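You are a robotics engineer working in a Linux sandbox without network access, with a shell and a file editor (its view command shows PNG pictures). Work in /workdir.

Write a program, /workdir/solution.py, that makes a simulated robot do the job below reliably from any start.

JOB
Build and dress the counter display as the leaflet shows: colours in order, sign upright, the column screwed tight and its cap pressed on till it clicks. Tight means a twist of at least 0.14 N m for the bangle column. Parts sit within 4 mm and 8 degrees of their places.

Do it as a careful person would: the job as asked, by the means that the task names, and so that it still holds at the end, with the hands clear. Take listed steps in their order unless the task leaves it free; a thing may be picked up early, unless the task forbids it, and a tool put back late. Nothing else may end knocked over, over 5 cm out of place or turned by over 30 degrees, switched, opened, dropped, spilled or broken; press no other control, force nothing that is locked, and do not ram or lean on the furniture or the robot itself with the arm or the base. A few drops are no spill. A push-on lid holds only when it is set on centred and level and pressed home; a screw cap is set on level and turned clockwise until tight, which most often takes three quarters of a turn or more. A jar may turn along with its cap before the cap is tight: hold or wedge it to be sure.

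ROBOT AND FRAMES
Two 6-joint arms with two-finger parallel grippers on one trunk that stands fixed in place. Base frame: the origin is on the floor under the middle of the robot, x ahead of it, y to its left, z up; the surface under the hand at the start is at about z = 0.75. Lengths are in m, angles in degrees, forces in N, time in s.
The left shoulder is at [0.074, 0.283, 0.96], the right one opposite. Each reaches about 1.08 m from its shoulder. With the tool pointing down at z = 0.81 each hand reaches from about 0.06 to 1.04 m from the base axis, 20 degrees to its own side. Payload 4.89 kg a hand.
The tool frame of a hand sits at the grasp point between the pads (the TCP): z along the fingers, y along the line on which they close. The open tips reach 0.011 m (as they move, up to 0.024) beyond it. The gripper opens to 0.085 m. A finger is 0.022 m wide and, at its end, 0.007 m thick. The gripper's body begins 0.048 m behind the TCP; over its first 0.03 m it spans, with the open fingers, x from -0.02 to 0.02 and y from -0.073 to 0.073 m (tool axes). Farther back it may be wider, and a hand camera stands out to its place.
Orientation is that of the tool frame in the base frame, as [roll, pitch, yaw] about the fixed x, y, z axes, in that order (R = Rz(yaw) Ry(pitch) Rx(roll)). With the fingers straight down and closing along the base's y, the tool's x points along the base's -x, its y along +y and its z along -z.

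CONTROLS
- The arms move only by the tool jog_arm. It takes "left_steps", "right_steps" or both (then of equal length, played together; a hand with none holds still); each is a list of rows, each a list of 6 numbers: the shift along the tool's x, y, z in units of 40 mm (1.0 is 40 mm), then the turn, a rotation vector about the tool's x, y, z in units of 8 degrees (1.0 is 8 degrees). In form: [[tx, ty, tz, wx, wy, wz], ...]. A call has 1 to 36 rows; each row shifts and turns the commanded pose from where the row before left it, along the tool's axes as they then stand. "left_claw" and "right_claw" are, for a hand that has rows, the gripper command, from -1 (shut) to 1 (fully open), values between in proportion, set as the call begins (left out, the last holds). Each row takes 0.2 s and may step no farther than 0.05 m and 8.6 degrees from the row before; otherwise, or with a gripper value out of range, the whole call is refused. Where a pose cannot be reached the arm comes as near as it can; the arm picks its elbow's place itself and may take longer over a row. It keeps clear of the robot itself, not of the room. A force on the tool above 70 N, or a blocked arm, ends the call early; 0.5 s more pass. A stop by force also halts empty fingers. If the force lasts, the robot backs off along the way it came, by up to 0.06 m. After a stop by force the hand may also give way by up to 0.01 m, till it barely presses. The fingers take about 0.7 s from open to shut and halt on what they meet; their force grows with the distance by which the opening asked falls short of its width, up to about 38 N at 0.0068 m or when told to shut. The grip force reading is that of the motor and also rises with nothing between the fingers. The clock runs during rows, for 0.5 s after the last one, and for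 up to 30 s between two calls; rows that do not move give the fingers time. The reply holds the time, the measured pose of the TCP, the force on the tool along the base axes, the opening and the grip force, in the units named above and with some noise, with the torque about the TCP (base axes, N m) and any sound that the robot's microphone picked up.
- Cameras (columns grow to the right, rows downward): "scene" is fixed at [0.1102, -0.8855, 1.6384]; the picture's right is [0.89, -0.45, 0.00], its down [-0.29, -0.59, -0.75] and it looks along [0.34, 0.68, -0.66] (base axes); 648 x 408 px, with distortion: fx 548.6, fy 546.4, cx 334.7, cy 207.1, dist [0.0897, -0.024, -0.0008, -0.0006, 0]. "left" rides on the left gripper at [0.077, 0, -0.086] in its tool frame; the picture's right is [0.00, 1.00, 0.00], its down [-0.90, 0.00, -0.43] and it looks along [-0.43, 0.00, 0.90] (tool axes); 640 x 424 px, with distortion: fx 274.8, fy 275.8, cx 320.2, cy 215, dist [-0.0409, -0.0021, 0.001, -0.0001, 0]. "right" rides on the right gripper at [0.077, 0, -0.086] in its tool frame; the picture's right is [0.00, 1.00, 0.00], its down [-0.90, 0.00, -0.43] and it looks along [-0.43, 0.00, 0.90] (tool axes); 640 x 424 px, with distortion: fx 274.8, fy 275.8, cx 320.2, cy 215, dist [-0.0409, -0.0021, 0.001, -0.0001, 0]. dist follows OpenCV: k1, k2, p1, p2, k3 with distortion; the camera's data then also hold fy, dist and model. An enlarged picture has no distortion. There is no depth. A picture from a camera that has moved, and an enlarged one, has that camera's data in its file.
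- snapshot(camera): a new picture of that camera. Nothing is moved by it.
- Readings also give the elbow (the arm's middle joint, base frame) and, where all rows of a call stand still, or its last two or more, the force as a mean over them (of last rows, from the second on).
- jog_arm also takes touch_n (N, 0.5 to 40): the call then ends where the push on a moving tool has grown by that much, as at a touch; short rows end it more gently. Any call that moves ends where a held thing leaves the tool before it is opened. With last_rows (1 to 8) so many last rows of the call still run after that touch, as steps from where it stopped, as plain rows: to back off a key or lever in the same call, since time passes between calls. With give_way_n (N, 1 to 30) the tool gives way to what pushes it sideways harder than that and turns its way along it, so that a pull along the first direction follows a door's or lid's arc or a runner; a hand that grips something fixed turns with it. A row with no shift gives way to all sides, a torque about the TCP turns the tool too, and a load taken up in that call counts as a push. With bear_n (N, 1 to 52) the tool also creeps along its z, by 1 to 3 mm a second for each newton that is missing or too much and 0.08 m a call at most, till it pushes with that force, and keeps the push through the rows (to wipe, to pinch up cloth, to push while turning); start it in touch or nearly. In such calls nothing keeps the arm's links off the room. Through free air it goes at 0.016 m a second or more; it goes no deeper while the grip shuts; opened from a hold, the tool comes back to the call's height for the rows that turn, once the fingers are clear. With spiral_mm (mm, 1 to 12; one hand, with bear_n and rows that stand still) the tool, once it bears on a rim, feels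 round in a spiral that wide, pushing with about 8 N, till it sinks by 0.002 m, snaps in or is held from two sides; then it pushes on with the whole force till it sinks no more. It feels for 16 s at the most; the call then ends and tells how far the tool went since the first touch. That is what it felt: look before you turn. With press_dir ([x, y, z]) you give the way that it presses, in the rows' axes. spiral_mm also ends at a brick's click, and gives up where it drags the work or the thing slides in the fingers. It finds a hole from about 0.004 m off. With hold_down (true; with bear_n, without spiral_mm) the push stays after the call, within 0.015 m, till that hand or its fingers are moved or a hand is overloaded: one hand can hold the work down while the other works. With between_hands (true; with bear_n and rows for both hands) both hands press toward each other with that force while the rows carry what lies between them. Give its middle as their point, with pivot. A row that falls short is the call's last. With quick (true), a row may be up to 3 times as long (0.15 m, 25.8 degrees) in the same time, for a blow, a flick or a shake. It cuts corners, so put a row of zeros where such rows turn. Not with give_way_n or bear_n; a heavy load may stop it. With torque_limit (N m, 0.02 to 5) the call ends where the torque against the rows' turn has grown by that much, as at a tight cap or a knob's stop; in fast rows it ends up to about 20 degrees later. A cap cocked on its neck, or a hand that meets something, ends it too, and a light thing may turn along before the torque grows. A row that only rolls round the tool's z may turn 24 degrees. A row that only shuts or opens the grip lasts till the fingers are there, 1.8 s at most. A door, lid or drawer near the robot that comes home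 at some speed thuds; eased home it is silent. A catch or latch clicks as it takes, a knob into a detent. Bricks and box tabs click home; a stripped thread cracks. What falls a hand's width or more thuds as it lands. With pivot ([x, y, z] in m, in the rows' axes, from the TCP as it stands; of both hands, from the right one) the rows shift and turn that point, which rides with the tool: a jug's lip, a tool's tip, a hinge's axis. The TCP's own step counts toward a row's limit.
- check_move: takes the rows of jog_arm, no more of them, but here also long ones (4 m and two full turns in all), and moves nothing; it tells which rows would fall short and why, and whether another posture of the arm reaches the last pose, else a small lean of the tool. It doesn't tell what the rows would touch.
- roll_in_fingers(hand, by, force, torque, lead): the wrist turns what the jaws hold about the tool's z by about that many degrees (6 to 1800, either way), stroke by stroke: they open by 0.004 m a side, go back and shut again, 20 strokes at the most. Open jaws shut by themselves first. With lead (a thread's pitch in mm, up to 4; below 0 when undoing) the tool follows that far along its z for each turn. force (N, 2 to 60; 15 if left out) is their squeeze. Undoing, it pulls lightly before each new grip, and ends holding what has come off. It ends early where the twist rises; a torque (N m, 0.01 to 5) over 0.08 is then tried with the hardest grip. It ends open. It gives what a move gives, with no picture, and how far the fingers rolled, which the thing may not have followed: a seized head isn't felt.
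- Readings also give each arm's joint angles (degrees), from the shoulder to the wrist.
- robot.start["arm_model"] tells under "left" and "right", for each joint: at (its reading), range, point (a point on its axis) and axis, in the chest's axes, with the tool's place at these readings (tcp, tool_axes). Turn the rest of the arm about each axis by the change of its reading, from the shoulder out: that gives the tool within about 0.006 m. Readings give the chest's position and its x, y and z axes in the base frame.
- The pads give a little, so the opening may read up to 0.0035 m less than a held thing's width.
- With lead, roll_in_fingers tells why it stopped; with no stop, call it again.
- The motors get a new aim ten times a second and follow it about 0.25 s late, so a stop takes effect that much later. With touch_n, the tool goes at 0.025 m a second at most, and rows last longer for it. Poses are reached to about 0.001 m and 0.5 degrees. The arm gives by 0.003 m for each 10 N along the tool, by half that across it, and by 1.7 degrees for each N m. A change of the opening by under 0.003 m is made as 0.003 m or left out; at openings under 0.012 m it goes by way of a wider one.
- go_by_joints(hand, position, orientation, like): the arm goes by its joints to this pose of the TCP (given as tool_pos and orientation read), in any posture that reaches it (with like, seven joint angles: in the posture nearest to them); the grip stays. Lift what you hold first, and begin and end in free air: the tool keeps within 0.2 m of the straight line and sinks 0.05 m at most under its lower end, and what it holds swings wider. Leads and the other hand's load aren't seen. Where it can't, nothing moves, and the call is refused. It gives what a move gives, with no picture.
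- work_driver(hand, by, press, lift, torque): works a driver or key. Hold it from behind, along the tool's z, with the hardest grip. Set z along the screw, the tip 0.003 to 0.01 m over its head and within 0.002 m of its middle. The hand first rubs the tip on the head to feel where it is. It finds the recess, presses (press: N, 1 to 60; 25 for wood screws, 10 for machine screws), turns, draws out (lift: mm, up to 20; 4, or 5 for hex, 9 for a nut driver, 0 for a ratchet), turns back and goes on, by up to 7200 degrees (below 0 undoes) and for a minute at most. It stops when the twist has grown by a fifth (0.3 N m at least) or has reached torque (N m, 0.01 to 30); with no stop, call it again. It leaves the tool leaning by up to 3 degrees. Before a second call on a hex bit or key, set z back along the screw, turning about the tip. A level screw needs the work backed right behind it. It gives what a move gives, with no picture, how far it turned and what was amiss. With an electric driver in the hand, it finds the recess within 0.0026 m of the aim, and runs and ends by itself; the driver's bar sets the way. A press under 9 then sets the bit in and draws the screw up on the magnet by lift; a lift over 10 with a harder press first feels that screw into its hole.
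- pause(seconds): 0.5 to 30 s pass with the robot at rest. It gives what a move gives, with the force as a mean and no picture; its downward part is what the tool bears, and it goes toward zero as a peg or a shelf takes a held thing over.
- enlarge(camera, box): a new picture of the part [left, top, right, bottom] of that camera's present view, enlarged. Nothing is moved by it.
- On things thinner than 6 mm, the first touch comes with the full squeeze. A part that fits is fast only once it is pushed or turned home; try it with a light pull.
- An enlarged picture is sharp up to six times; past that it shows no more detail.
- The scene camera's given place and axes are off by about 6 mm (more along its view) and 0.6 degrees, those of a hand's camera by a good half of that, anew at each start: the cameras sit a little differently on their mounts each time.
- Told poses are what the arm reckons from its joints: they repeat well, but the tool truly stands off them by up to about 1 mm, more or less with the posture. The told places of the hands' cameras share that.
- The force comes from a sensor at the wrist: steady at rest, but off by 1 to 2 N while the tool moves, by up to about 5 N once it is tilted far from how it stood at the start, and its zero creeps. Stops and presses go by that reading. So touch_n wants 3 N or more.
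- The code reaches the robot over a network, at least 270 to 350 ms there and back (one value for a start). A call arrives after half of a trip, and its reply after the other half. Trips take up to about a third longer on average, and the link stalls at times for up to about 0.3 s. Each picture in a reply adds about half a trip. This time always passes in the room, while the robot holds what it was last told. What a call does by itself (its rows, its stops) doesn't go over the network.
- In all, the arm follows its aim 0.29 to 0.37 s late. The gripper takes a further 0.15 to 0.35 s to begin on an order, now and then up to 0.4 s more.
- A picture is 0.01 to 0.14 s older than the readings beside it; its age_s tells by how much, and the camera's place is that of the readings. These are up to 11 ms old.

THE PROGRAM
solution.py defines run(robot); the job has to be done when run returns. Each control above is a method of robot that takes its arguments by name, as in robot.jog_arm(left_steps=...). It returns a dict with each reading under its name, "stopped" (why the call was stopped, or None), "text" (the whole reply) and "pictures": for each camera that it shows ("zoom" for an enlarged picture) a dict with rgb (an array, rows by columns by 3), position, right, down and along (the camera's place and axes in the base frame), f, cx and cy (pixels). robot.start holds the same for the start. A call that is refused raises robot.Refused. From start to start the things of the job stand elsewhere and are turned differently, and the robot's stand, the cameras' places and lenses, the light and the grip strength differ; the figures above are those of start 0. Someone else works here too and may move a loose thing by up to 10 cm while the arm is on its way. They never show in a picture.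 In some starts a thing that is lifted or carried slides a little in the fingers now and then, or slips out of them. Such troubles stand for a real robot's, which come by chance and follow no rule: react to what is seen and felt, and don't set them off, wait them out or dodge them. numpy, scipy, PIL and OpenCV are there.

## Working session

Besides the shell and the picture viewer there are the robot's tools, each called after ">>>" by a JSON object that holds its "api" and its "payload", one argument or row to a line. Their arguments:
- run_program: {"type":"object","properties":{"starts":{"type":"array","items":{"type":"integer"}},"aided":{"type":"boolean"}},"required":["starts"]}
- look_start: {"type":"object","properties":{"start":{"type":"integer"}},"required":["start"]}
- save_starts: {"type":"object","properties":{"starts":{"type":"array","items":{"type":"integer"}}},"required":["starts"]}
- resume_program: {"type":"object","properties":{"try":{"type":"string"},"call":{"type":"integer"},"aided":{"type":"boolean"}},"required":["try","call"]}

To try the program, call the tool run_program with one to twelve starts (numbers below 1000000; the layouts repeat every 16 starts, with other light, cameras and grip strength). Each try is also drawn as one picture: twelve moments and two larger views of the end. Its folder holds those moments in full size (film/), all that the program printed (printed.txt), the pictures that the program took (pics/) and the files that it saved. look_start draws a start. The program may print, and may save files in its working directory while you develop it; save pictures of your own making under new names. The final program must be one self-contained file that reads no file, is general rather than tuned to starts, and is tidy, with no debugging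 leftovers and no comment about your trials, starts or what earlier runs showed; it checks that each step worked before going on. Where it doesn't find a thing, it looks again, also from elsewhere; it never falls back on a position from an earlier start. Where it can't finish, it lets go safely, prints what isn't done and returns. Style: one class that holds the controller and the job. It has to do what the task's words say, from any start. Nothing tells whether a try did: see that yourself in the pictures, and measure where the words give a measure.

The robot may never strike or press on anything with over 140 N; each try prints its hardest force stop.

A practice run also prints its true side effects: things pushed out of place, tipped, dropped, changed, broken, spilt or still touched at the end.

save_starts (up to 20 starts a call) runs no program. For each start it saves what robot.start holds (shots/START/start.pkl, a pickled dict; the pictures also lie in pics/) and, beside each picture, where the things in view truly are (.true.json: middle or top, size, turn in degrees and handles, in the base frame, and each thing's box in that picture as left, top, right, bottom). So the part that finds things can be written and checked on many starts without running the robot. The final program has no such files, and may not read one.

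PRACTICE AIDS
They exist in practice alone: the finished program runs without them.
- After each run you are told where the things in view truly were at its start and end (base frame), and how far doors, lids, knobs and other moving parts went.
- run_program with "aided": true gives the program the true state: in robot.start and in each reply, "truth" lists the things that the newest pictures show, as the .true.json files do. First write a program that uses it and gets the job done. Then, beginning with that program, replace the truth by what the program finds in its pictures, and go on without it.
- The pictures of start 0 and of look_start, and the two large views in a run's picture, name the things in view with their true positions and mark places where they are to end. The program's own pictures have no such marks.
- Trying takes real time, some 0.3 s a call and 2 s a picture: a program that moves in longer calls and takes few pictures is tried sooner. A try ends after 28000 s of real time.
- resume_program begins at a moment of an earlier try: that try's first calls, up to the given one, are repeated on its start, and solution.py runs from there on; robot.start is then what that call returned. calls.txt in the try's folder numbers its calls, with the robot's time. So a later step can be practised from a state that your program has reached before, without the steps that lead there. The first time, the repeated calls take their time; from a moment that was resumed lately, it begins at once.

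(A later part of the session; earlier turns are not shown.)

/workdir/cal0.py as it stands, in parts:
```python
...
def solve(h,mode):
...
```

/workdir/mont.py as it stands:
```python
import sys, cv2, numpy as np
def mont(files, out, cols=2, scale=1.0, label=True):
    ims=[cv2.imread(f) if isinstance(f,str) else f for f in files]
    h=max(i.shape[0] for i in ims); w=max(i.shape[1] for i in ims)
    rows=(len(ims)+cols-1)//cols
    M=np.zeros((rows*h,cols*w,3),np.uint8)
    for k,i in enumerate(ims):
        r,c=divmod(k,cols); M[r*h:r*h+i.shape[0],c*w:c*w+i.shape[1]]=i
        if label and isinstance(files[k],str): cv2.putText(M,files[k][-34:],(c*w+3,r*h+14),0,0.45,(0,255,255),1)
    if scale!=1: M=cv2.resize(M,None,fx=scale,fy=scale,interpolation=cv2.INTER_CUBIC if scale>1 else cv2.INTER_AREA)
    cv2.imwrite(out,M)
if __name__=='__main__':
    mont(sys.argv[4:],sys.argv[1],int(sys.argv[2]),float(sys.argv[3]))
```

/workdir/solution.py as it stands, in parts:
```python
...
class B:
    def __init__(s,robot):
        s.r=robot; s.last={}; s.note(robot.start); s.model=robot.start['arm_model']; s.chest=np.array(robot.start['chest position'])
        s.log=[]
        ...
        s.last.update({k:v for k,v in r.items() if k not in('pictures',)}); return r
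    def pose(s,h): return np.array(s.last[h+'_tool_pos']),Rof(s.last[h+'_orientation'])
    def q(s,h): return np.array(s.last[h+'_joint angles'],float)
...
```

View /workdir/v/a.png

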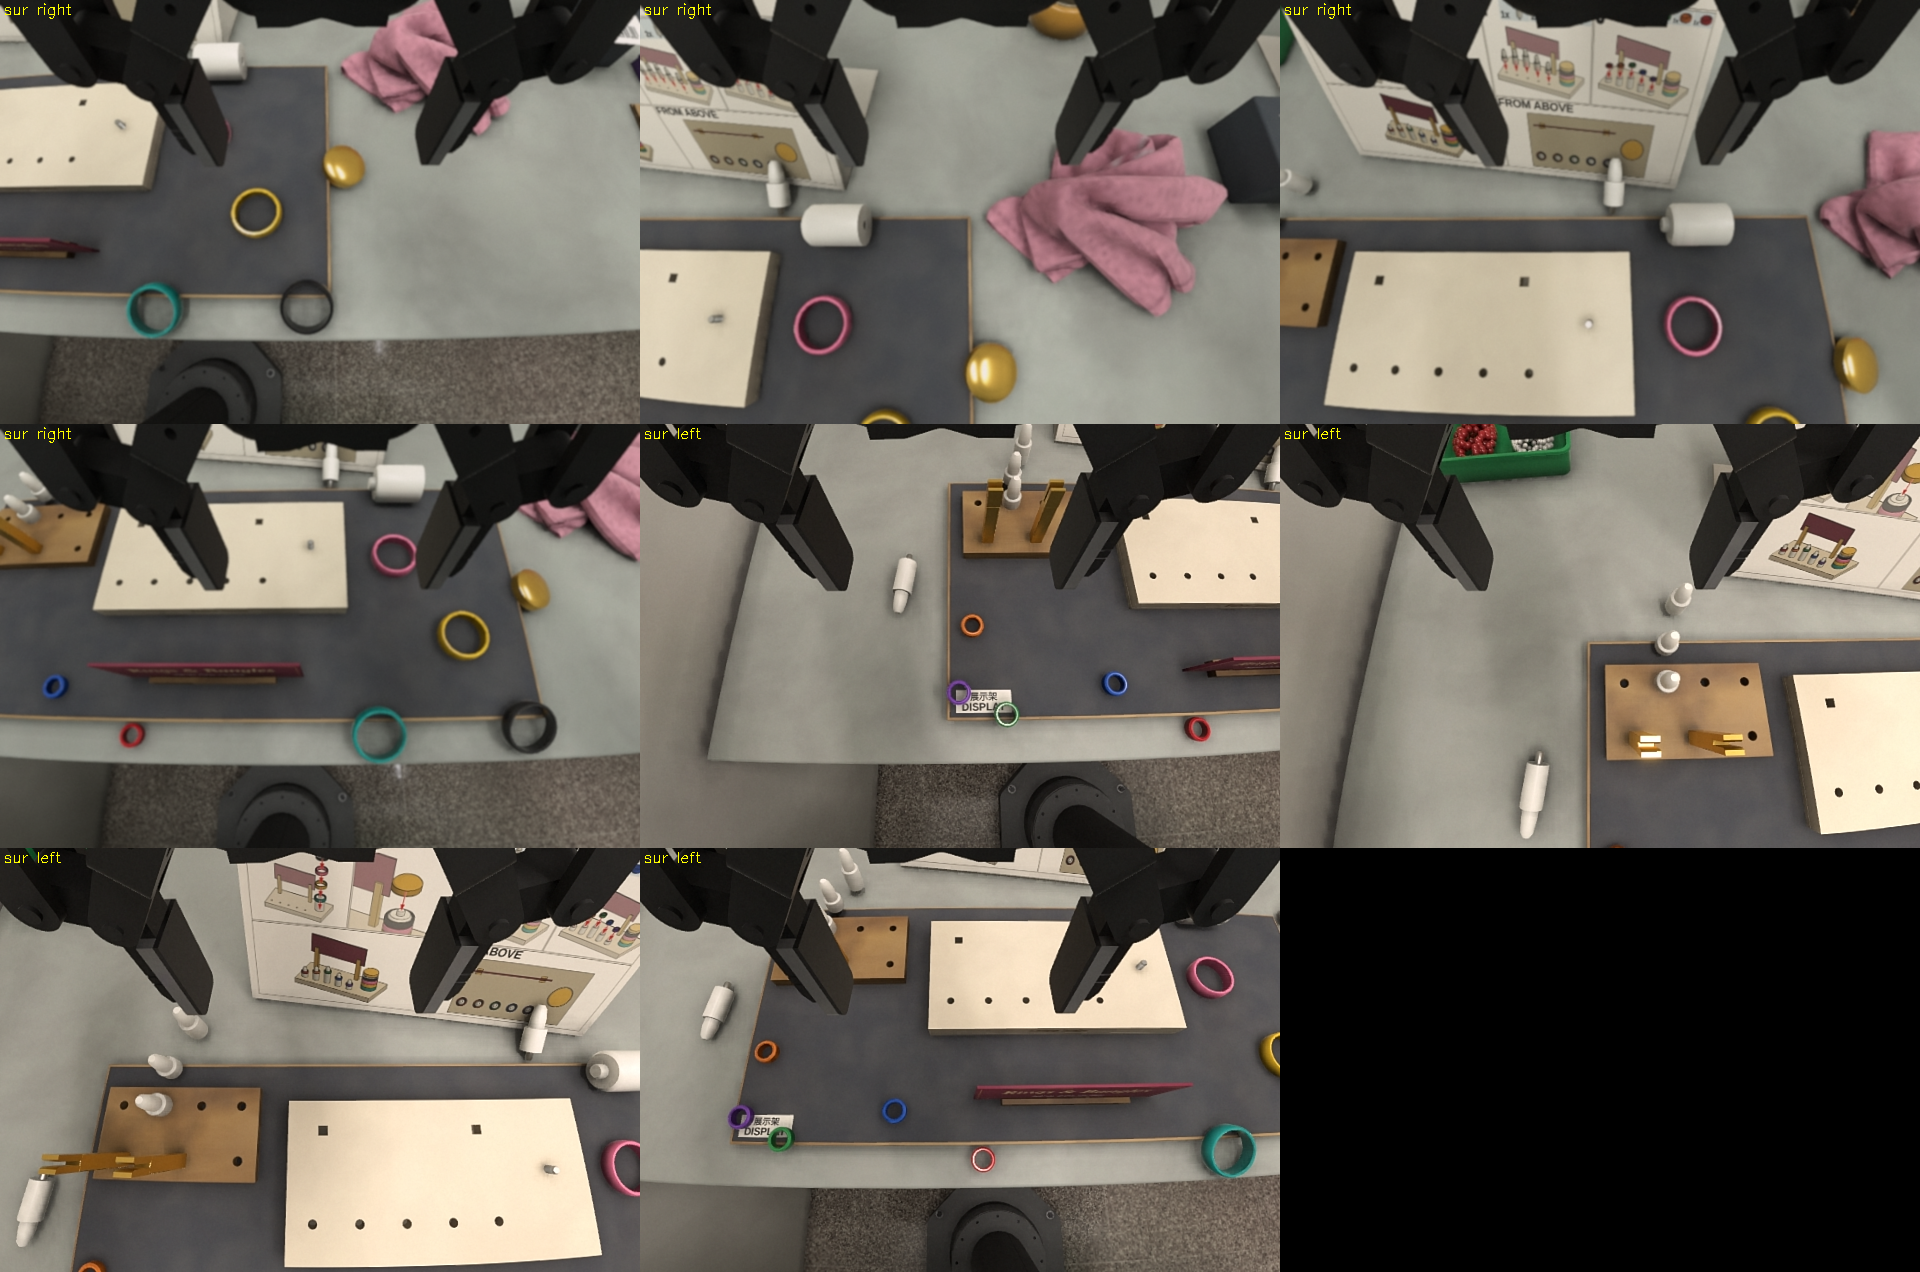

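```bash
cd /workdir; mkdir -p src
cat > src/00_head.py <<'E'
"""Builds and dresses the counter display that the leaflet shows.

The hand cameras are calibrated on the holes of the display's base. Every part is then found by
fitting its outline to the edges in several pictures, gripped where the hand has room, measured
again in the fingers, set in its place by feel and looked at once more.
"""
import itertools
from types import SimpleNamespace as Record

import cv2
import numpy as np
from scipy import ndimage
from scipy.optimize import least_squares
from scipy.spatial.transform import Rotation

MM = 0.001
UP = np.array([0.0, 0.0, 1.0])
SIDE = {"left": 1, "right": -1}

# The hand camera's nominal mount in the tool frame; the axes are right, down and along.
CAMERA_AT = np.array([0.077, 0.0, -0.086])
CAMERA_AXES = np.array([[0.0, -0.9022, -0.4313], [1.0, 0.0, 0.0], [0.0, -0.4313, 0.9022]])

# Places on the display, from the middle of the top face of its base.
POST_HOLES = np.array([[-40, y, 0] for y in (125, 81, 37, -7, -51)]) * MM
HOLDER_HOLES = np.array([[45, 115, 0], [45, -41, 0]]) * MM
HOLES = np.vstack([POST_HOLES, HOLDER_HOLES])
STUD = np.array([5, -107, 0]) * MM
BASE_TOP = 0.782


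def unit(vector):
    vector = np.asarray(vector, float)
    return vector / (np.linalg.norm(vector, axis=-1, keepdims=True) + 1e-12)


def turn(vector):
    """The rotation matrix of a rotation vector."""
    return cv2.Rodrigues(np.asarray(vector, float))[0]


def turn_vector(matrix):
    return Rotation.from_matrix(matrix).as_rotvec()


def about_z(degrees):
    return turn([0.0, 0.0, np.radians(degrees)])


def swing(start, end):
    """The shortest rotation vector that takes one direction to another."""
    normal = np.cross(start, end)
    if np.linalg.norm(normal) < 1e-9:
        normal = np.cross(start, [0.6, 0.8, 0.0]) * 1e-9
    return unit(normal * 1e3) * np.arctan2(np.linalg.norm(normal), np.dot(start, end))


def angle(a, b):
    return np.degrees(np.arccos(np.clip(unit(a) @ unit(b), -1, 1)))


def facing(yaw, pitch=0.0):
    """Tool axes for fingers that point down; the camera looks towards yaw, a pitch lowers its view."""
    return about_z(yaw) @ turn([0.0, np.radians(pitch), 0.0]) @ np.diag([-1.0, 1.0, -1.0])


def tip_reach(opening):
    """How far the finger tips stand beyond the TCP."""
    return np.sqrt(0.0575**2 - (opening / 2 - 0.0057) ** 2) - 0.033


def lathe(profile, bore=0.0):
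    """A turned shape about its middle from (height, radius) pairs in mm, with a bore right through."""
    z, r = np.array(profile, float).T * MM
    z, bore = z - z[-1] / 2, bore * MM
    loop = np.array([(z[0], bore), *zip(z, r), (z[-1], bore)])
    steps = np.roll(loop, -1, 0) - loop
    normals = unit(np.c_[-steps[:, 1], steps[:, 0]])
    sides = 64

    def radial(a):
        return np.array([np.cos(a), np.sin(a), 0.0])

    def normal(k, a):
        return normals[k, 0] * UP + normals[k, 1] * radial(a)

    edges = []
    for k, (corner, step) in enumerate(zip(loop, steps)):
        if corner[1] > 0:
            count = int(np.clip(2 * np.pi * corner[1] / 0.002, 12, 72))
            edges += [(corner[0] * UP + corner[1] * radial(a), radial(a + np.pi / 2), normal(k - 1, a), normal(k, a))
                      for a in np.arange(count) * 2 * np.pi / count]
        if abs(step[0]) > 0 and corner[1] > 0:
            count = max(1, round(np.linalg.norm(step) / 0.002))
            for a, t in itertools.product(np.arange(sides) * 2 * np.pi / sides, (np.arange(count) + 0.5) / count):
                at = corner + t * step
                edges.append((at[0] * UP + at[1] * radial(a), unit(step[0] * UP + step[1] * radial(a)),
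                              normal(k, a - np.pi / sides), normal(k, a + np.pi / sides)))
    heights = z + np.arange(len(z)) * 1e-9

    def distance(points):
        out = np.hypot(points[..., 0], points[..., 1])
        across = out - np.interp(points[..., 2], heights, r)
        if bore:
            across = np.maximum(across, bore - out)
        along = np.abs(points[..., 2]) - z[-1]
        return np.hypot(np.maximum(across, 0), np.maximum(along, 0)) + np.minimum(np.maximum(across, along), 0)

    skin = np.array([h * UP + out * radial(a) for h, out in zip(z, r) for a in np.arange(16) * np.pi / 8])
    return Record(edges=np.array(edges).transpose(1, 0, 2).copy(), distance=distance, skin=skin, turned=True,
                  size=np.array([2 * r.max(), 2 * r.max(), 2 * z[-1]]))


def blocks(*extents):
    """A shape made of boxes, each given as (x0, x1, y0, y1, z0, z1) in mm."""
    bounds = np.array(extents, float).reshape(-1, 3, 2) * MM
    middles, halves = bounds.mean(2), (bounds[..., 1] - bounds[..., 0]) / 2

    def distance(points):
        out = np.abs(points[..., None, :] - middles) - halves
        return (np.linalg.norm(np.maximum(out, 0), axis=-1) + np.minimum(out.max(-1), 0)).min(-1)

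    edges, axes = [], np.eye(3)
    for middle, half in zip(middles, halves):
        for k, a, b in itertools.product(range(3), (-1, 1), (-1, 1)):
            one, two = a * axes[k - 1], b * axes[k - 2]
            count = int(np.clip(half[k] / 0.001, 1, 40))
            for t in (np.arange(count) + 0.5) / count * 2 - 1:
                at = middle + half * (one + two + t * axes[k])
                if distance(at + 0.0004 * np.array([one - two, two - one])).min() > 0:
                    edges.append((at, axes[k], one, two))
    edges = np.array(edges).transpose(1, 0, 2).copy()
    return Record(edges=edges, distance=distance, skin=edges[0][::3], turned=False,
                  size=bounds[..., 1].max(0) - bounds[..., 0].min(0))


def post(length):
    neck = length - 26
    return lathe([(0, 2.7), (2, 3.6), (12, 3.6), (12, 11.5), (neck - 1, 11.5), (neck, 10.5), (neck, 8.3),
                  (neck + 10, 8.2), (neck + 16, 7.6), (neck + 22, 6.2), (length, 3.8)])


SHAPES = {
    "holder": blocks((-4, 4, -4, 4, -48, -36), (-7, 7, -7, 7, -36, 24), (-7, -2, -7, 7, 24, 48), (2, 7, -7, 7, 24, 48)),
    "sign": blocks((-1.5, 1.5, -100, 100, -32.5, 32.5)),
    "column": lathe([(0, 22.5), (57, 22.5), (60, 19.5), (60, 7), (66.5, 7), (68, 5.8)]),
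    "bangle": lathe([(0, 27), (3, 28.2), (7, 28.5), (11, 28.2), (14, 27)], bore=24.5),
    "cap": lathe([(0, 27), (11, 27), (13, 20), (15, 10), (16, 0.5)]),
    "short post": post(52),
    "medium post": post(66),
    "tall post": post(80),
    "ring": lathe([(0, 11.3), (2, 12.8), (8, 12.8), (10, 11.3)], bore=8.8),
}


def hand_boxes(opening):
    """The gripper as boxes in the tool frame: middles, axes and half sizes."""
    gap, tip = opening / 2, tip_reach(opening)
    knuckle = np.array([gap + 0.0075, tip - 0.0445])
    heel = knuckle + [0.018, -0.0065]
    crank_angle = 0.58 - np.arcsin((gap - 0.0057) / 0.0575)
    crank = np.array([0.0306, -0.0835]) + 0.0317 * np.array([np.cos(crank_angle), np.sin(crank_angle)])
    links = [((gap + 0.0035, tip - 0.034), (gap + 0.0035, tip - 0.0035), 0.0035, 0.011),
             ((gap + 0.01, tip - 0.04), (gap + 0.01, tip - 0.01), 0.0035, 0.008),
             (knuckle, heel, 0.006, 0.0135), (heel, crank, 0.006, 0.012),
             ((0.0132, -0.0775), knuckle, 0.0055, 0.0195), ((0.0306, -0.0835), crank, 0.006, 0.01)]
    boxes = []
    for (start, end, thick, wide), side in itertools.product(links, (1, -1)):
        start, end = (np.array([0.0, side * y, z]) for y, z in (start, end))
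        along = unit(end - start)
        boxes.append(((start + end) / 2, np.c_[[1, 0, 0], np.cross(along, [1, 0, 0]), along],
                      (wide, thick, np.linalg.norm(end - start) / 2 + thick)))
    for middle, half in (((0, 0, -0.076), (0.017, 0.028, 0.028)), ((0, 0, -0.085), (0.017, 0.042, 0.018)),
                         ((0, 0, -0.17), (0.038, 0.038, 0.07)), ((-0.044, 0, -0.103), (0.013, 0.018, 0.02)),
                         ((0.082, 0, -0.102), (0.02, 0.017, 0.018))):
        boxes.append((middle, np.eye(3), half))
    return tuple(np.array(item, float) for item in zip(*boxes))


E
cat > src/10_class.py <<'E'
class DisplayBuilder:
    """The controller and the job."""

    def __init__(self, robot):
        self.robot = robot
        self.readings = dict(robot.start)
        self.arms = robot.start["arm_model"]
        self.chest = np.array(robot.start["chest position"]), np.array(robot.start["chest axes"]).T
        self.mount = {hand: np.zeros(6) for hand in SIDE}
        self.offset = {hand: np.zeros(3) for hand in SIDE}
        self.base = None

E
cat > src/30_see.py <<'E'
    # ------------------------------------------------------------------ pictures

    def pose(self, hand):
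        """Where the TCP is and the tool's axes."""
        axes = Rotation.from_euler("xyz", self.readings[hand + "_orientation"], degrees=True).as_matrix()
        return np.array(self.readings[hand + "_tool_pos"]) + self.offset[hand], axes

    def make_view(self, hand, picture):
        """A hand camera's picture, ready for measuring."""
        rgb = np.asarray(picture["rgb"], np.float32)
        view = Record(hand=hand, rgb=rgb, f=np.array([picture["f"], picture.get("fy", picture["f"])]),
                      centre=np.array([picture["cx"], picture["cy"]]), dist=picture.get("dist", np.zeros(5)),
                      told_at=np.array(picture["position"]), opening=self.readings[hand + "_opening"],
                      told_axes=np.c_[picture["right"], picture["down"], picture["along"]], responses={})
        smooth = cv2.GaussianBlur(rgb, (0, 0), 0.7)
        grey = smooth.mean(2)
        view.tones = np.dstack([np.log(grey + 12), 1.3 * (smooth[..., 0] - smooth[..., 1]) / (grey + 30),
                                1.3 * (smooth[..., 1] - smooth[..., 2]) / (grey + 30)])
        self.place_view(view)
        return view

    def place_view(self, view):
        """Applies the calibration to a view and works out where its own gripper is in the way."""
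        mount = self.mount[view.hand]
        view.at = view.told_at + view.told_axes @ mount[3:] + self.offset[view.hand]
        view.axes = view.told_axes @ turn(mount[:3])
        rows, columns = view.rgb.shape[:2]
        pixels = np.dstack(np.meshgrid(np.arange(1.5, columns + 2, 4), np.arange(1.5, rows + 2, 4)))
        rays = self.rays(view, pixels.reshape(-1, 2)) @ (CAMERA_AXES @ turn(mount[:3])).T
        origin = CAMERA_AT + CAMERA_AXES @ mount[3:]
        depth = np.full(len(rays), np.inf, np.float32)
        for middle, axes, half in list(zip(*hand_boxes(view.opening)))[:-3]:
            start, pace = (origin - middle) @ axes, 1 / (rays @ axes + 1e-12)
            enter = (-start * pace - (half + 0.0005) * np.abs(pace)).max(1)
            leave = (-start * pace + (half + 0.0005) * np.abs(pace)).min(1)
            depth = np.where((enter < leave) & (enter > 0), np.minimum(depth, enter), depth)
        view.gripper_depth = ndimage.minimum_filter(depth.reshape(pixels.shape[:2]), 3)

    @staticmethod
    def rays(view, pixels):
        """The directions of pixels in the camera's axes, with a depth of one."""
        matrix = np.array([[view.f[0], 0, view.centre[0]], [0, view.f[1], view.centre[1]], [0, 0, 1]])
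        flat = cv2.undistortPoints(np.asarray(pixels, float).reshape(-1, 1, 2), matrix, np.asarray(view.dist, float))
        return np.c_[flat.reshape(-1, 2), np.ones(len(flat))]

    @staticmethod
    def project(view, points):
        """The pixels of points, and their depths."""
        local = (points - view.at) @ view.axes
        depth = np.maximum(local[..., 2], 1e-3)
        x, y = np.clip(local[..., 0] / depth, -1.6, 1.6), np.clip(local[..., 1] / depth, -1.3, 1.3)
        k1, k2, p1, p2, k3 = view.dist
        r = x * x + y * y
        gain = 1 + r * (k1 + r * (k2 + r * k3))
        flat = np.stack([x * gain + 2 * p1 * x * y + p2 * (r + 2 * x * x),
                         y * gain + p1 * (r + 2 * y * y) + 2 * p2 * x * y], -1)
        return flat * view.f + view.centre, depth

    @staticmethod
    def shown(view, pixels, depth):
        """Which of the projected points lie in the picture and clear of the gripper."""
        rows, columns = view.rgb.shape[:2]
        u, v = np.clip(pixels[..., 0], 0, columns - 1), np.clip(pixels[..., 1], 0, rows - 1)
        inside = (u > 3) & (u < columns - 4) & (v > 3) & (v < rows - 4)
        return inside & (depth < view.gripper_depth[v.astype(int) // 4, u.astype(int) // 4])

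    @staticmethod
    def sample(image, pixels):
        pixels = np.asarray(pixels, np.float32)
        return cv2.remap(image, pixels[..., 0], pixels[..., 1], cv2.INTER_LINEAR, borderMode=cv2.BORDER_REPLICATE)

    def on_level(self, view, pixels, height):
        """The points at a given height that pixels look at."""
        rays = self.rays(view, pixels) @ view.axes.T
        return view.at + rays * (height - view.at[2]) / np.minimum(rays[:, 2:], -1e-3)

    # ------------------------------------------------------------------ the base and the calibration

    @staticmethod
    def dark_spots(view):
        """The middles of the small dark spots on bright ground in a picture."""
        grey = cv2.GaussianBlur(view.rgb.mean(2), (0, 0), 0.6)
        ground = cv2.morphologyEx(grey, cv2.MORPH_CLOSE, np.ones((27, 27)))
        dark = 1 - grey / (ground + 1)
        labels, _ = ndimage.label((dark > 0.33) & (ground > 0.6 * np.percentile(grey, 98)))
        spots = []
        for label, (down, across) in enumerate(ndimage.find_objects(labels), 1):
            if min(down.start, across.start) < 5 or max(down.stop - down.start, across.stop - across.start) > 26:
                continue
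            window = slice(down.start - 4, down.stop + 4), slice(across.start - 4, across.stop + 4)
            core = labels[window] == label
            near = ndimage.binary_dilation(core, iterations=2)
            rim = ndimage.binary_dilation(near, iterations=2) & ~near
            level = np.median(grey[window][rim])
            if core.sum() < 8 or grey[window][rim].min() < 0.7 * level:
                continue
            shade = 1 - grey[window] / level
            weight = np.clip((shade / np.percentile(shade[core], 80) - 0.25) / 0.5, 0, 1) * near
            spots.append(np.array(ndimage.center_of_mass(weight))[::-1] + [window[1].start, window[0].start])
        return np.array(spots).reshape(-1, 2)

    def match_base(self, view):
        """The base's pose from the pattern of its holes in one picture, or None."""
        spots = self.dark_spots(view)
        if not 6 <= len(spots) <= 150:
            return None
        points = self.on_level(view, spots, BASE_TOP)
        best, least = None, np.inf
        for (i, j), (a, b) in itertools.product(itertools.permutations(range(len(points)), 2), ((0, 3), (1, 4))):
            seen, known = points[j] - points[i], HOLES[b] - HOLES[a]
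            scale = np.linalg.norm(seen) / np.linalg.norm(known)
            if abs(scale - 1) < 0.07:
                axes = turn(swing(known, seen) * UP)
                origin = points[i] - scale * axes @ HOLES[a]
                gaps = np.linalg.norm((origin + scale * HOLES @ axes.T)[:, None] - points, axis=2).min(1)
                miss = np.minimum(gaps, 0.005).sum()
                if (gaps < 0.004).sum() >= 6 and miss < least:
                    best, least = Record(at=origin, axes=axes), miss
        return best

    def hole_pixels(self, view, base, within):
        """Which of the base's holes a picture shows, and where."""
        spots = self.dark_spots(view)
        pixels, depth = self.project(view, base.at + HOLES @ base.axes.T)
        if not len(spots):
            return np.zeros(len(HOLES), bool), pixels
        gaps = np.linalg.norm(pixels[:, None] - spots, axis=2) * (depth / view.f[0])[:, None]
        return (gaps.min(1) < within) & self.shown(view, pixels, depth), spots[gaps.argmin(1)]

    def solve_mounts(self, views):
        """Finds how each camera sits on its hand, the base's pose and the offset between the arms."""
        sights = [(view, *self.hole_pixels(view, self.base, 0.018)) for view in views]
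        sights = [sight for sight in sights if sight[1].sum() >= 3]
        first = np.r_[np.zeros(15), self.base.at[:2], BASE_TOP, turn_vector(self.base.axes)[2]]
        spread = np.r_[[0.01] * 3, [0.005] * 3, [0.01] * 3, [0.005] * 3, [0.001] * 3, 1, 1, 0.002, 1]

        def unpack(x):
            return ({"left": x[:6], "right": x[6:12]}, {"left": x[12:15] / 2, "right": -x[12:15] / 2},
                    Record(at=x[15:18], axes=turn(x[18] * UP)))

        def misses(x):
            mount, offset, base = unpack(x)
            out = []
            for view, found, pixels in sights:
                view.at = view.told_at + view.told_axes @ mount[view.hand][3:] + offset[view.hand]
                view.axes = view.told_axes @ turn(mount[view.hand][:3])
                out.append((self.project(view, base.at + HOLES @ base.axes.T)[0] - pixels)[found].ravel() / 0.3)
            return np.concatenate([*out, (x - first) / spread])

        solution = least_squares(misses, first, loss="soft_l1", x_scale=1e-3)
        self.mount, self.offset, self.base = unpack(solution.x)
        for view in views:
            self.place_view(view)
        counts = [sum(sight[0].hand == hand for sight in sights) for hand in SIDE]
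        return min(counts) >= 4 and np.median(np.abs(solution.fun)) < 1.5

    # ------------------------------------------------------------------ fitting outlines

    def outline(self, view, shape, at, axes):
        """The visible outline of a shape: its points, their pixels, outward normals and depths."""
        points, along, one, two = shape.edges
        eye = (view.at - at) @ axes
        sight = eye - points
        rim = np.einsum("ij,ij->i", sight, one) * np.einsum("ij,ij->i", sight, two) < 0
        points, along, sight, outward = points[rim], along[rim], unit(sight[rim]), one[rim] + two[rim]
        normal = unit(np.cross(along, sight))
        normal *= np.sign(np.einsum("ij,ij->i", normal, outward))[:, None]
        reach = min(np.linalg.norm(shape.size), 0.09)
        march = (points + 0.0003 * normal)[:, None] + sight[:, None] * reach * np.linspace(0.1, 1, 18)[:, None] ** 2
        clear = shape.distance(march).min(1) > 0
        points, along, normal = at + points[clear] @ axes.T, along[clear] @ axes.T, normal[clear] @ axes.T
        (pixels, ahead, beside), (depth, _, _) = self.project(
            view, np.stack([points, points + MM * along, points + MM * normal]))
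        flat = unit((ahead - pixels)[:, ::-1] * [1, -1])
        scale = np.einsum("ij,ij->i", flat, beside - pixels) / MM
        keep = self.shown(view, pixels, depth)
        return Record(points=points[keep], normal=normal[keep], pixels=pixels[keep], depth=depth[keep],
                      flat=(flat * np.sign(scale)[:, None])[keep], scale=np.abs(scale)[keep], whole=len(keep))

    def edge_offsets(self, view, line, reach):
        """How far the nearest clear edge lies outside each point of an outline, and how clear it is."""
        span = int(np.ceil(reach * line.scale.mean())) + 2
        steps = np.arange(-span - 1, span + 2)
        across = line.pixels[:, None] + steps[:, None] * line.flat[:, None]
        beside = line.flat[:, None, ::-1] * [1.2, -1.2]
        tones = sum(self.sample(view.tones, across + k * beside) for k in (-1, 0, 1)) / 3
        slope = np.linalg.norm(tones[:, 2:] - tones[:, :-2], axis=2)
        left, middle, right = slope[:, :-2], slope[:, 1:-1], slope[:, 2:]
        offsets = (steps[2:-2] + 0.5 * (right - left) / np.maximum(2 * middle - left - right, 1e-6)) / line.scale[:, None]
        clear = middle**2 / (middle**2 + 0.05**2) * ((middle >= left) & (middle > right))
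        best = (clear * middle**0.15 * np.exp(-0.7 * (offsets / reach) ** 2)).argmax(1)
        rows = np.arange(len(best))
        return np.clip(offsets[rows, best], -0.05, 0.05), clear[rows, best]

    def refine(self, shape, at, axes, views, reach=0.004, trust=(0.01, 0.01, 0.01, 0.5, 0.5, 0.5)):
        """Pulls a shape's outline onto the edges; trust is how far the first pose may be off."""
        first_at, first_axes = at, axes
        for shrink in (1, 0.8, 0.6, 0.45, 0.3, 0.2, 0.1, 0.1):
            rows, offsets, weights, widths = [], [], [], []
            for view in views:
                line = self.outline(view, shape, at, axes)
                if len(line.points) > 5:
                    width = max(reach * shrink, 0.9 / line.scale.mean(), 0.0005)
                    offset, clear = self.edge_offsets(view, line, width)
                    rows.append(np.c_[line.normal, np.cross(line.points - at, line.normal)])
                    offsets.append(offset)
                    weights.append(clear / (0.0005 + 0.6 / line.scale) ** 2)
                    widths.append(np.full(len(offset), width))
            if not rows:
                break
            rows, offsets, weights, widths = (np.concatenate(item) for item in (rows, offsets, weights, widths))
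            stiffness = 1 / np.square(trust)
            pull = stiffness * np.r_[first_at - at, turn_vector(first_axes @ axes.T)]
            step = np.zeros(6)
            for _ in range(4):
                weighted = rows.T * weights / (1 + (2 * (offsets - rows @ step) / widths) ** 2) ** 2
                step = np.linalg.solve(weighted @ rows + np.diag(stiffness), weighted @ offsets + pull)
            at, axes = at + step[:3], turn(step[3:]) @ axes
        return Record(at=at, axes=axes, shape=shape, score=self.agreement(shape, at, axes, views))

    def agreement(self, shape, at, axes, views):
        """The share of a shape's outline that lies on edges."""
        total, count = 0.0, 0
        for view in views:
            line = self.outline(view, shape, at, axes)
            if len(line.points) > 5:
                width = max(0.9 / line.scale.mean(), 0.0005)
                offset, clear = self.edge_offsets(view, line, width)
                total += np.sum(clear * np.exp(-0.5 * (offset / width) ** 2))
                count += len(offset)
        return total / (count + 8)

E
cat > build.py <<'E'
import glob,sys
s=''.join(open(f).read() for f in sorted(glob.glob('/workdir/src/*.py')))
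open('/workdir/core.py','w').write(s)
if len(sys.argv)>1: s+=open('/workdir/'+sys.argv[1]+'.py').read()
open('/workdir/solution.py','w').write(s)
E
cat > off.py <<'E'
import pickle,glob,time,numpy as np,cv2
from types import SimpleNamespace as NS
from core import *
from mont import mont
np.set_printoptions(precision=4,suppress=True,linewidth=160)
def load(s,cal=True):
    B0,st,L=pickle.load(open(glob.glob(f'/workdir/runs/00[78]_start{s}/log.pkl')[0],'rb'))
    d=DisplayBuilder(NS(start=st)); V=[]; T={}
    for tag,h,r,last in L:
        d.readings.update(last); v=d.make_view(h,r['pictures'][h]); v.tag=tag; v.last=last; V.append(v)
        for t in r['truth']: T[(t['name'],tuple(t['centre']))]=t
    d.B0=B0
    if cal:
        d.base=next(b for b in map(d.match_base,V) if b); d.ok=d.solve_mounts(V)
    return d,V,list(T.values())
def draw(d,v,fits,z=1,img=None):
    i=cv2.resize(np.ascontiguousarray(v.rgb[...,::-1]).astype(np.uint8),None,fx=z,fy=z,interpolation=cv2.INTER_CUBIC) if img is None else img
    for f in fits:
        for u in d.outline(v,f.shape,f.at,f.axes).pixels: cv2.circle(i,tuple(np.round(((u+0.5)*z-0.5)*8).astype(int)),6,(0,0,255) if getattr(f,'c',0)==0 else (0,255,0),-1,cv2.LINE_AA,3)
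    return i
def crop(d,v,f,size=320,mm=110):
    u,dep=d.project(v,f.at); half=mm*1e-3*v.f[0]/dep/2; z=size/2/half
    M=np.array([[z,0,size/2-z*u[0]],[0,z,size/2-z*u[1]]]); i=cv2.warpAffine(np.ascontiguousarray(v.rgb[...,::-1]).astype(np.uint8),M,(size,size),flags=cv2.INTER_CUBIC)
    for p in d.outline(v,f.shape,f.at,f.axes).pixels: cv2.circle(i,tuple(np.round((M@[*p,1])*8).astype(int)),7,(0,0,255),-1,cv2.LINE_AA,3)
    return i
E
python3 build.py; cat > t_cal.py <<'E'
from off import *
for s in range(16):
    t=time.time(); d,V,T=load(s)
    res=[];n=0
    for v in V:
        ok,px=d.hole_pixels(v,d.base,0.004); e=(d.project(v,d.base.at+HOLES@d.base.axes.T)[0]-px)[ok]; res+=list(e.ravel()); n+=ok.sum()>=3
    print(s,d.ok,n,np.std(res).round(3),((d.base.at-d.B0)*1e3).round(1),np.degrees(turn_vector(d.base.axes)[2]).round(2),(d.offset['left']*2e3).round(1),*[(d.mount[h][3:]*1e3).round(1) for h in SIDE],sum(d.match_base(v) is not None for v in V),round(time.time()-t,1))
E
python3 t_cal.py
```

```text
0 True 17 0.16 [-0.3  0.6 -0.2] 0.02 [0.5 0.3 1.6] [-2.  -1.7  3.2] [-2.6  1.9  4.3] 11 3.3
1 True 17 0.145 [ 0.2 -0.8 -0.2] -0.01 [ 0.6 -1.5  1.9] [ 2.5 -1.7 -3.1] [ 1.1 -1.  -0.7] 10 2.9
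2 True 17 0.117 [-0.5 -0.3 -0.6] -0.01 [-1.1 -0.1 -0. ] [ 1.7 -0.1 -1.4] [ 0.7 -1.  -3.9] 10 3.1
3 True 17 0.156 [-0.1 -0.3 -0.9] -0.06 [-1.3  0.9  0. ] [2.8 2.5 1. ] [ 2.  -1.4  1. ] 10 3.1
4 True 17 0.137 [-0.3  0.   0.1] 0.02 [-1.2 -0.5 -0.6] [-3.   3.2  4.8] [ 0.6  0.8 -1.2] 10 2.9
5 True 17 0.218 [-0.5  0.4 -0.7] 0.01 [-1.9  0.7  0.5] [ 0.3 -2.7  0.5] [ 1.  -1.4  8.2] 11 3.0
6 True 17 0.156 [-0.3 -0.3 -0.8] 0.03 [-0.8 -0.7  0.2] [ 1.9 -2.5  1.7] [-1.2 -0.6  7.4] 11 3.2
7 True 17 0.116 [ 0.2 -0.8 -0.1] 0.0 [ 0.6 -0.6  0.7] [ 0.8  2.4 -8.1] [0.8 3.  5.2] 10 3.0
8 True 17 0.118 [ 0.2 -0.1 -0. ] 0.03 [-0.1 -0.7  1.1] [ 1.4 -2.   6. ] [-0.7 -1.   0.2] 11 3.2
9 True 17 0.211 [-0.   1.  -0.1] 0.09 [-1.4 -0.7  0.3] [-3.4  1.5  1.1] [-0.7 -0.6 -4.6] 10 3.2
10 True 17 0.133 [-1.   0.1 -0.5] -0.0 [-1.   0.8  0.9] [ 1.6 -1.7  2.2] [-1.1  0.4  1.4] 11 3.2
11 True 17 0.146 [-0.5  0.2 -0.4] -0.0 [ 0.8 -0.9  1.1] [ 2.9 -1.6 -1.9] [-1.1 -3.3  4.9] 10 3.4
12 True 17 0.142 [ 0.1  0.  -0.6] -0.01 [0.1 0.4 0.1] [-0.8  5.4  3.2] [ 0.8  0.7 -3.3] 10 3.2
13 True 17 0.152 [ 0.4 -0.1 -0.6] -0.03 [ 0.7 -1.   0. ] [-0.2  2.1 -4.4] [-3.2  1.6 -2. ] 10 3.1
14 True 17 0.146 [ 0.   1.  -0.1] 0.03 [-1.3  1.   2.1] [ 1.9 -1.6  4.4] [-0.4  1.1  6.9] 11 3.1
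15 True 17 0.12 [-0.7  0.2 -0.4] 0.01 [-1.   0.5  0.7] [-2.3 -0.  -3.6] [ 3.4 -3.3 -4.4] 12 3.2
```

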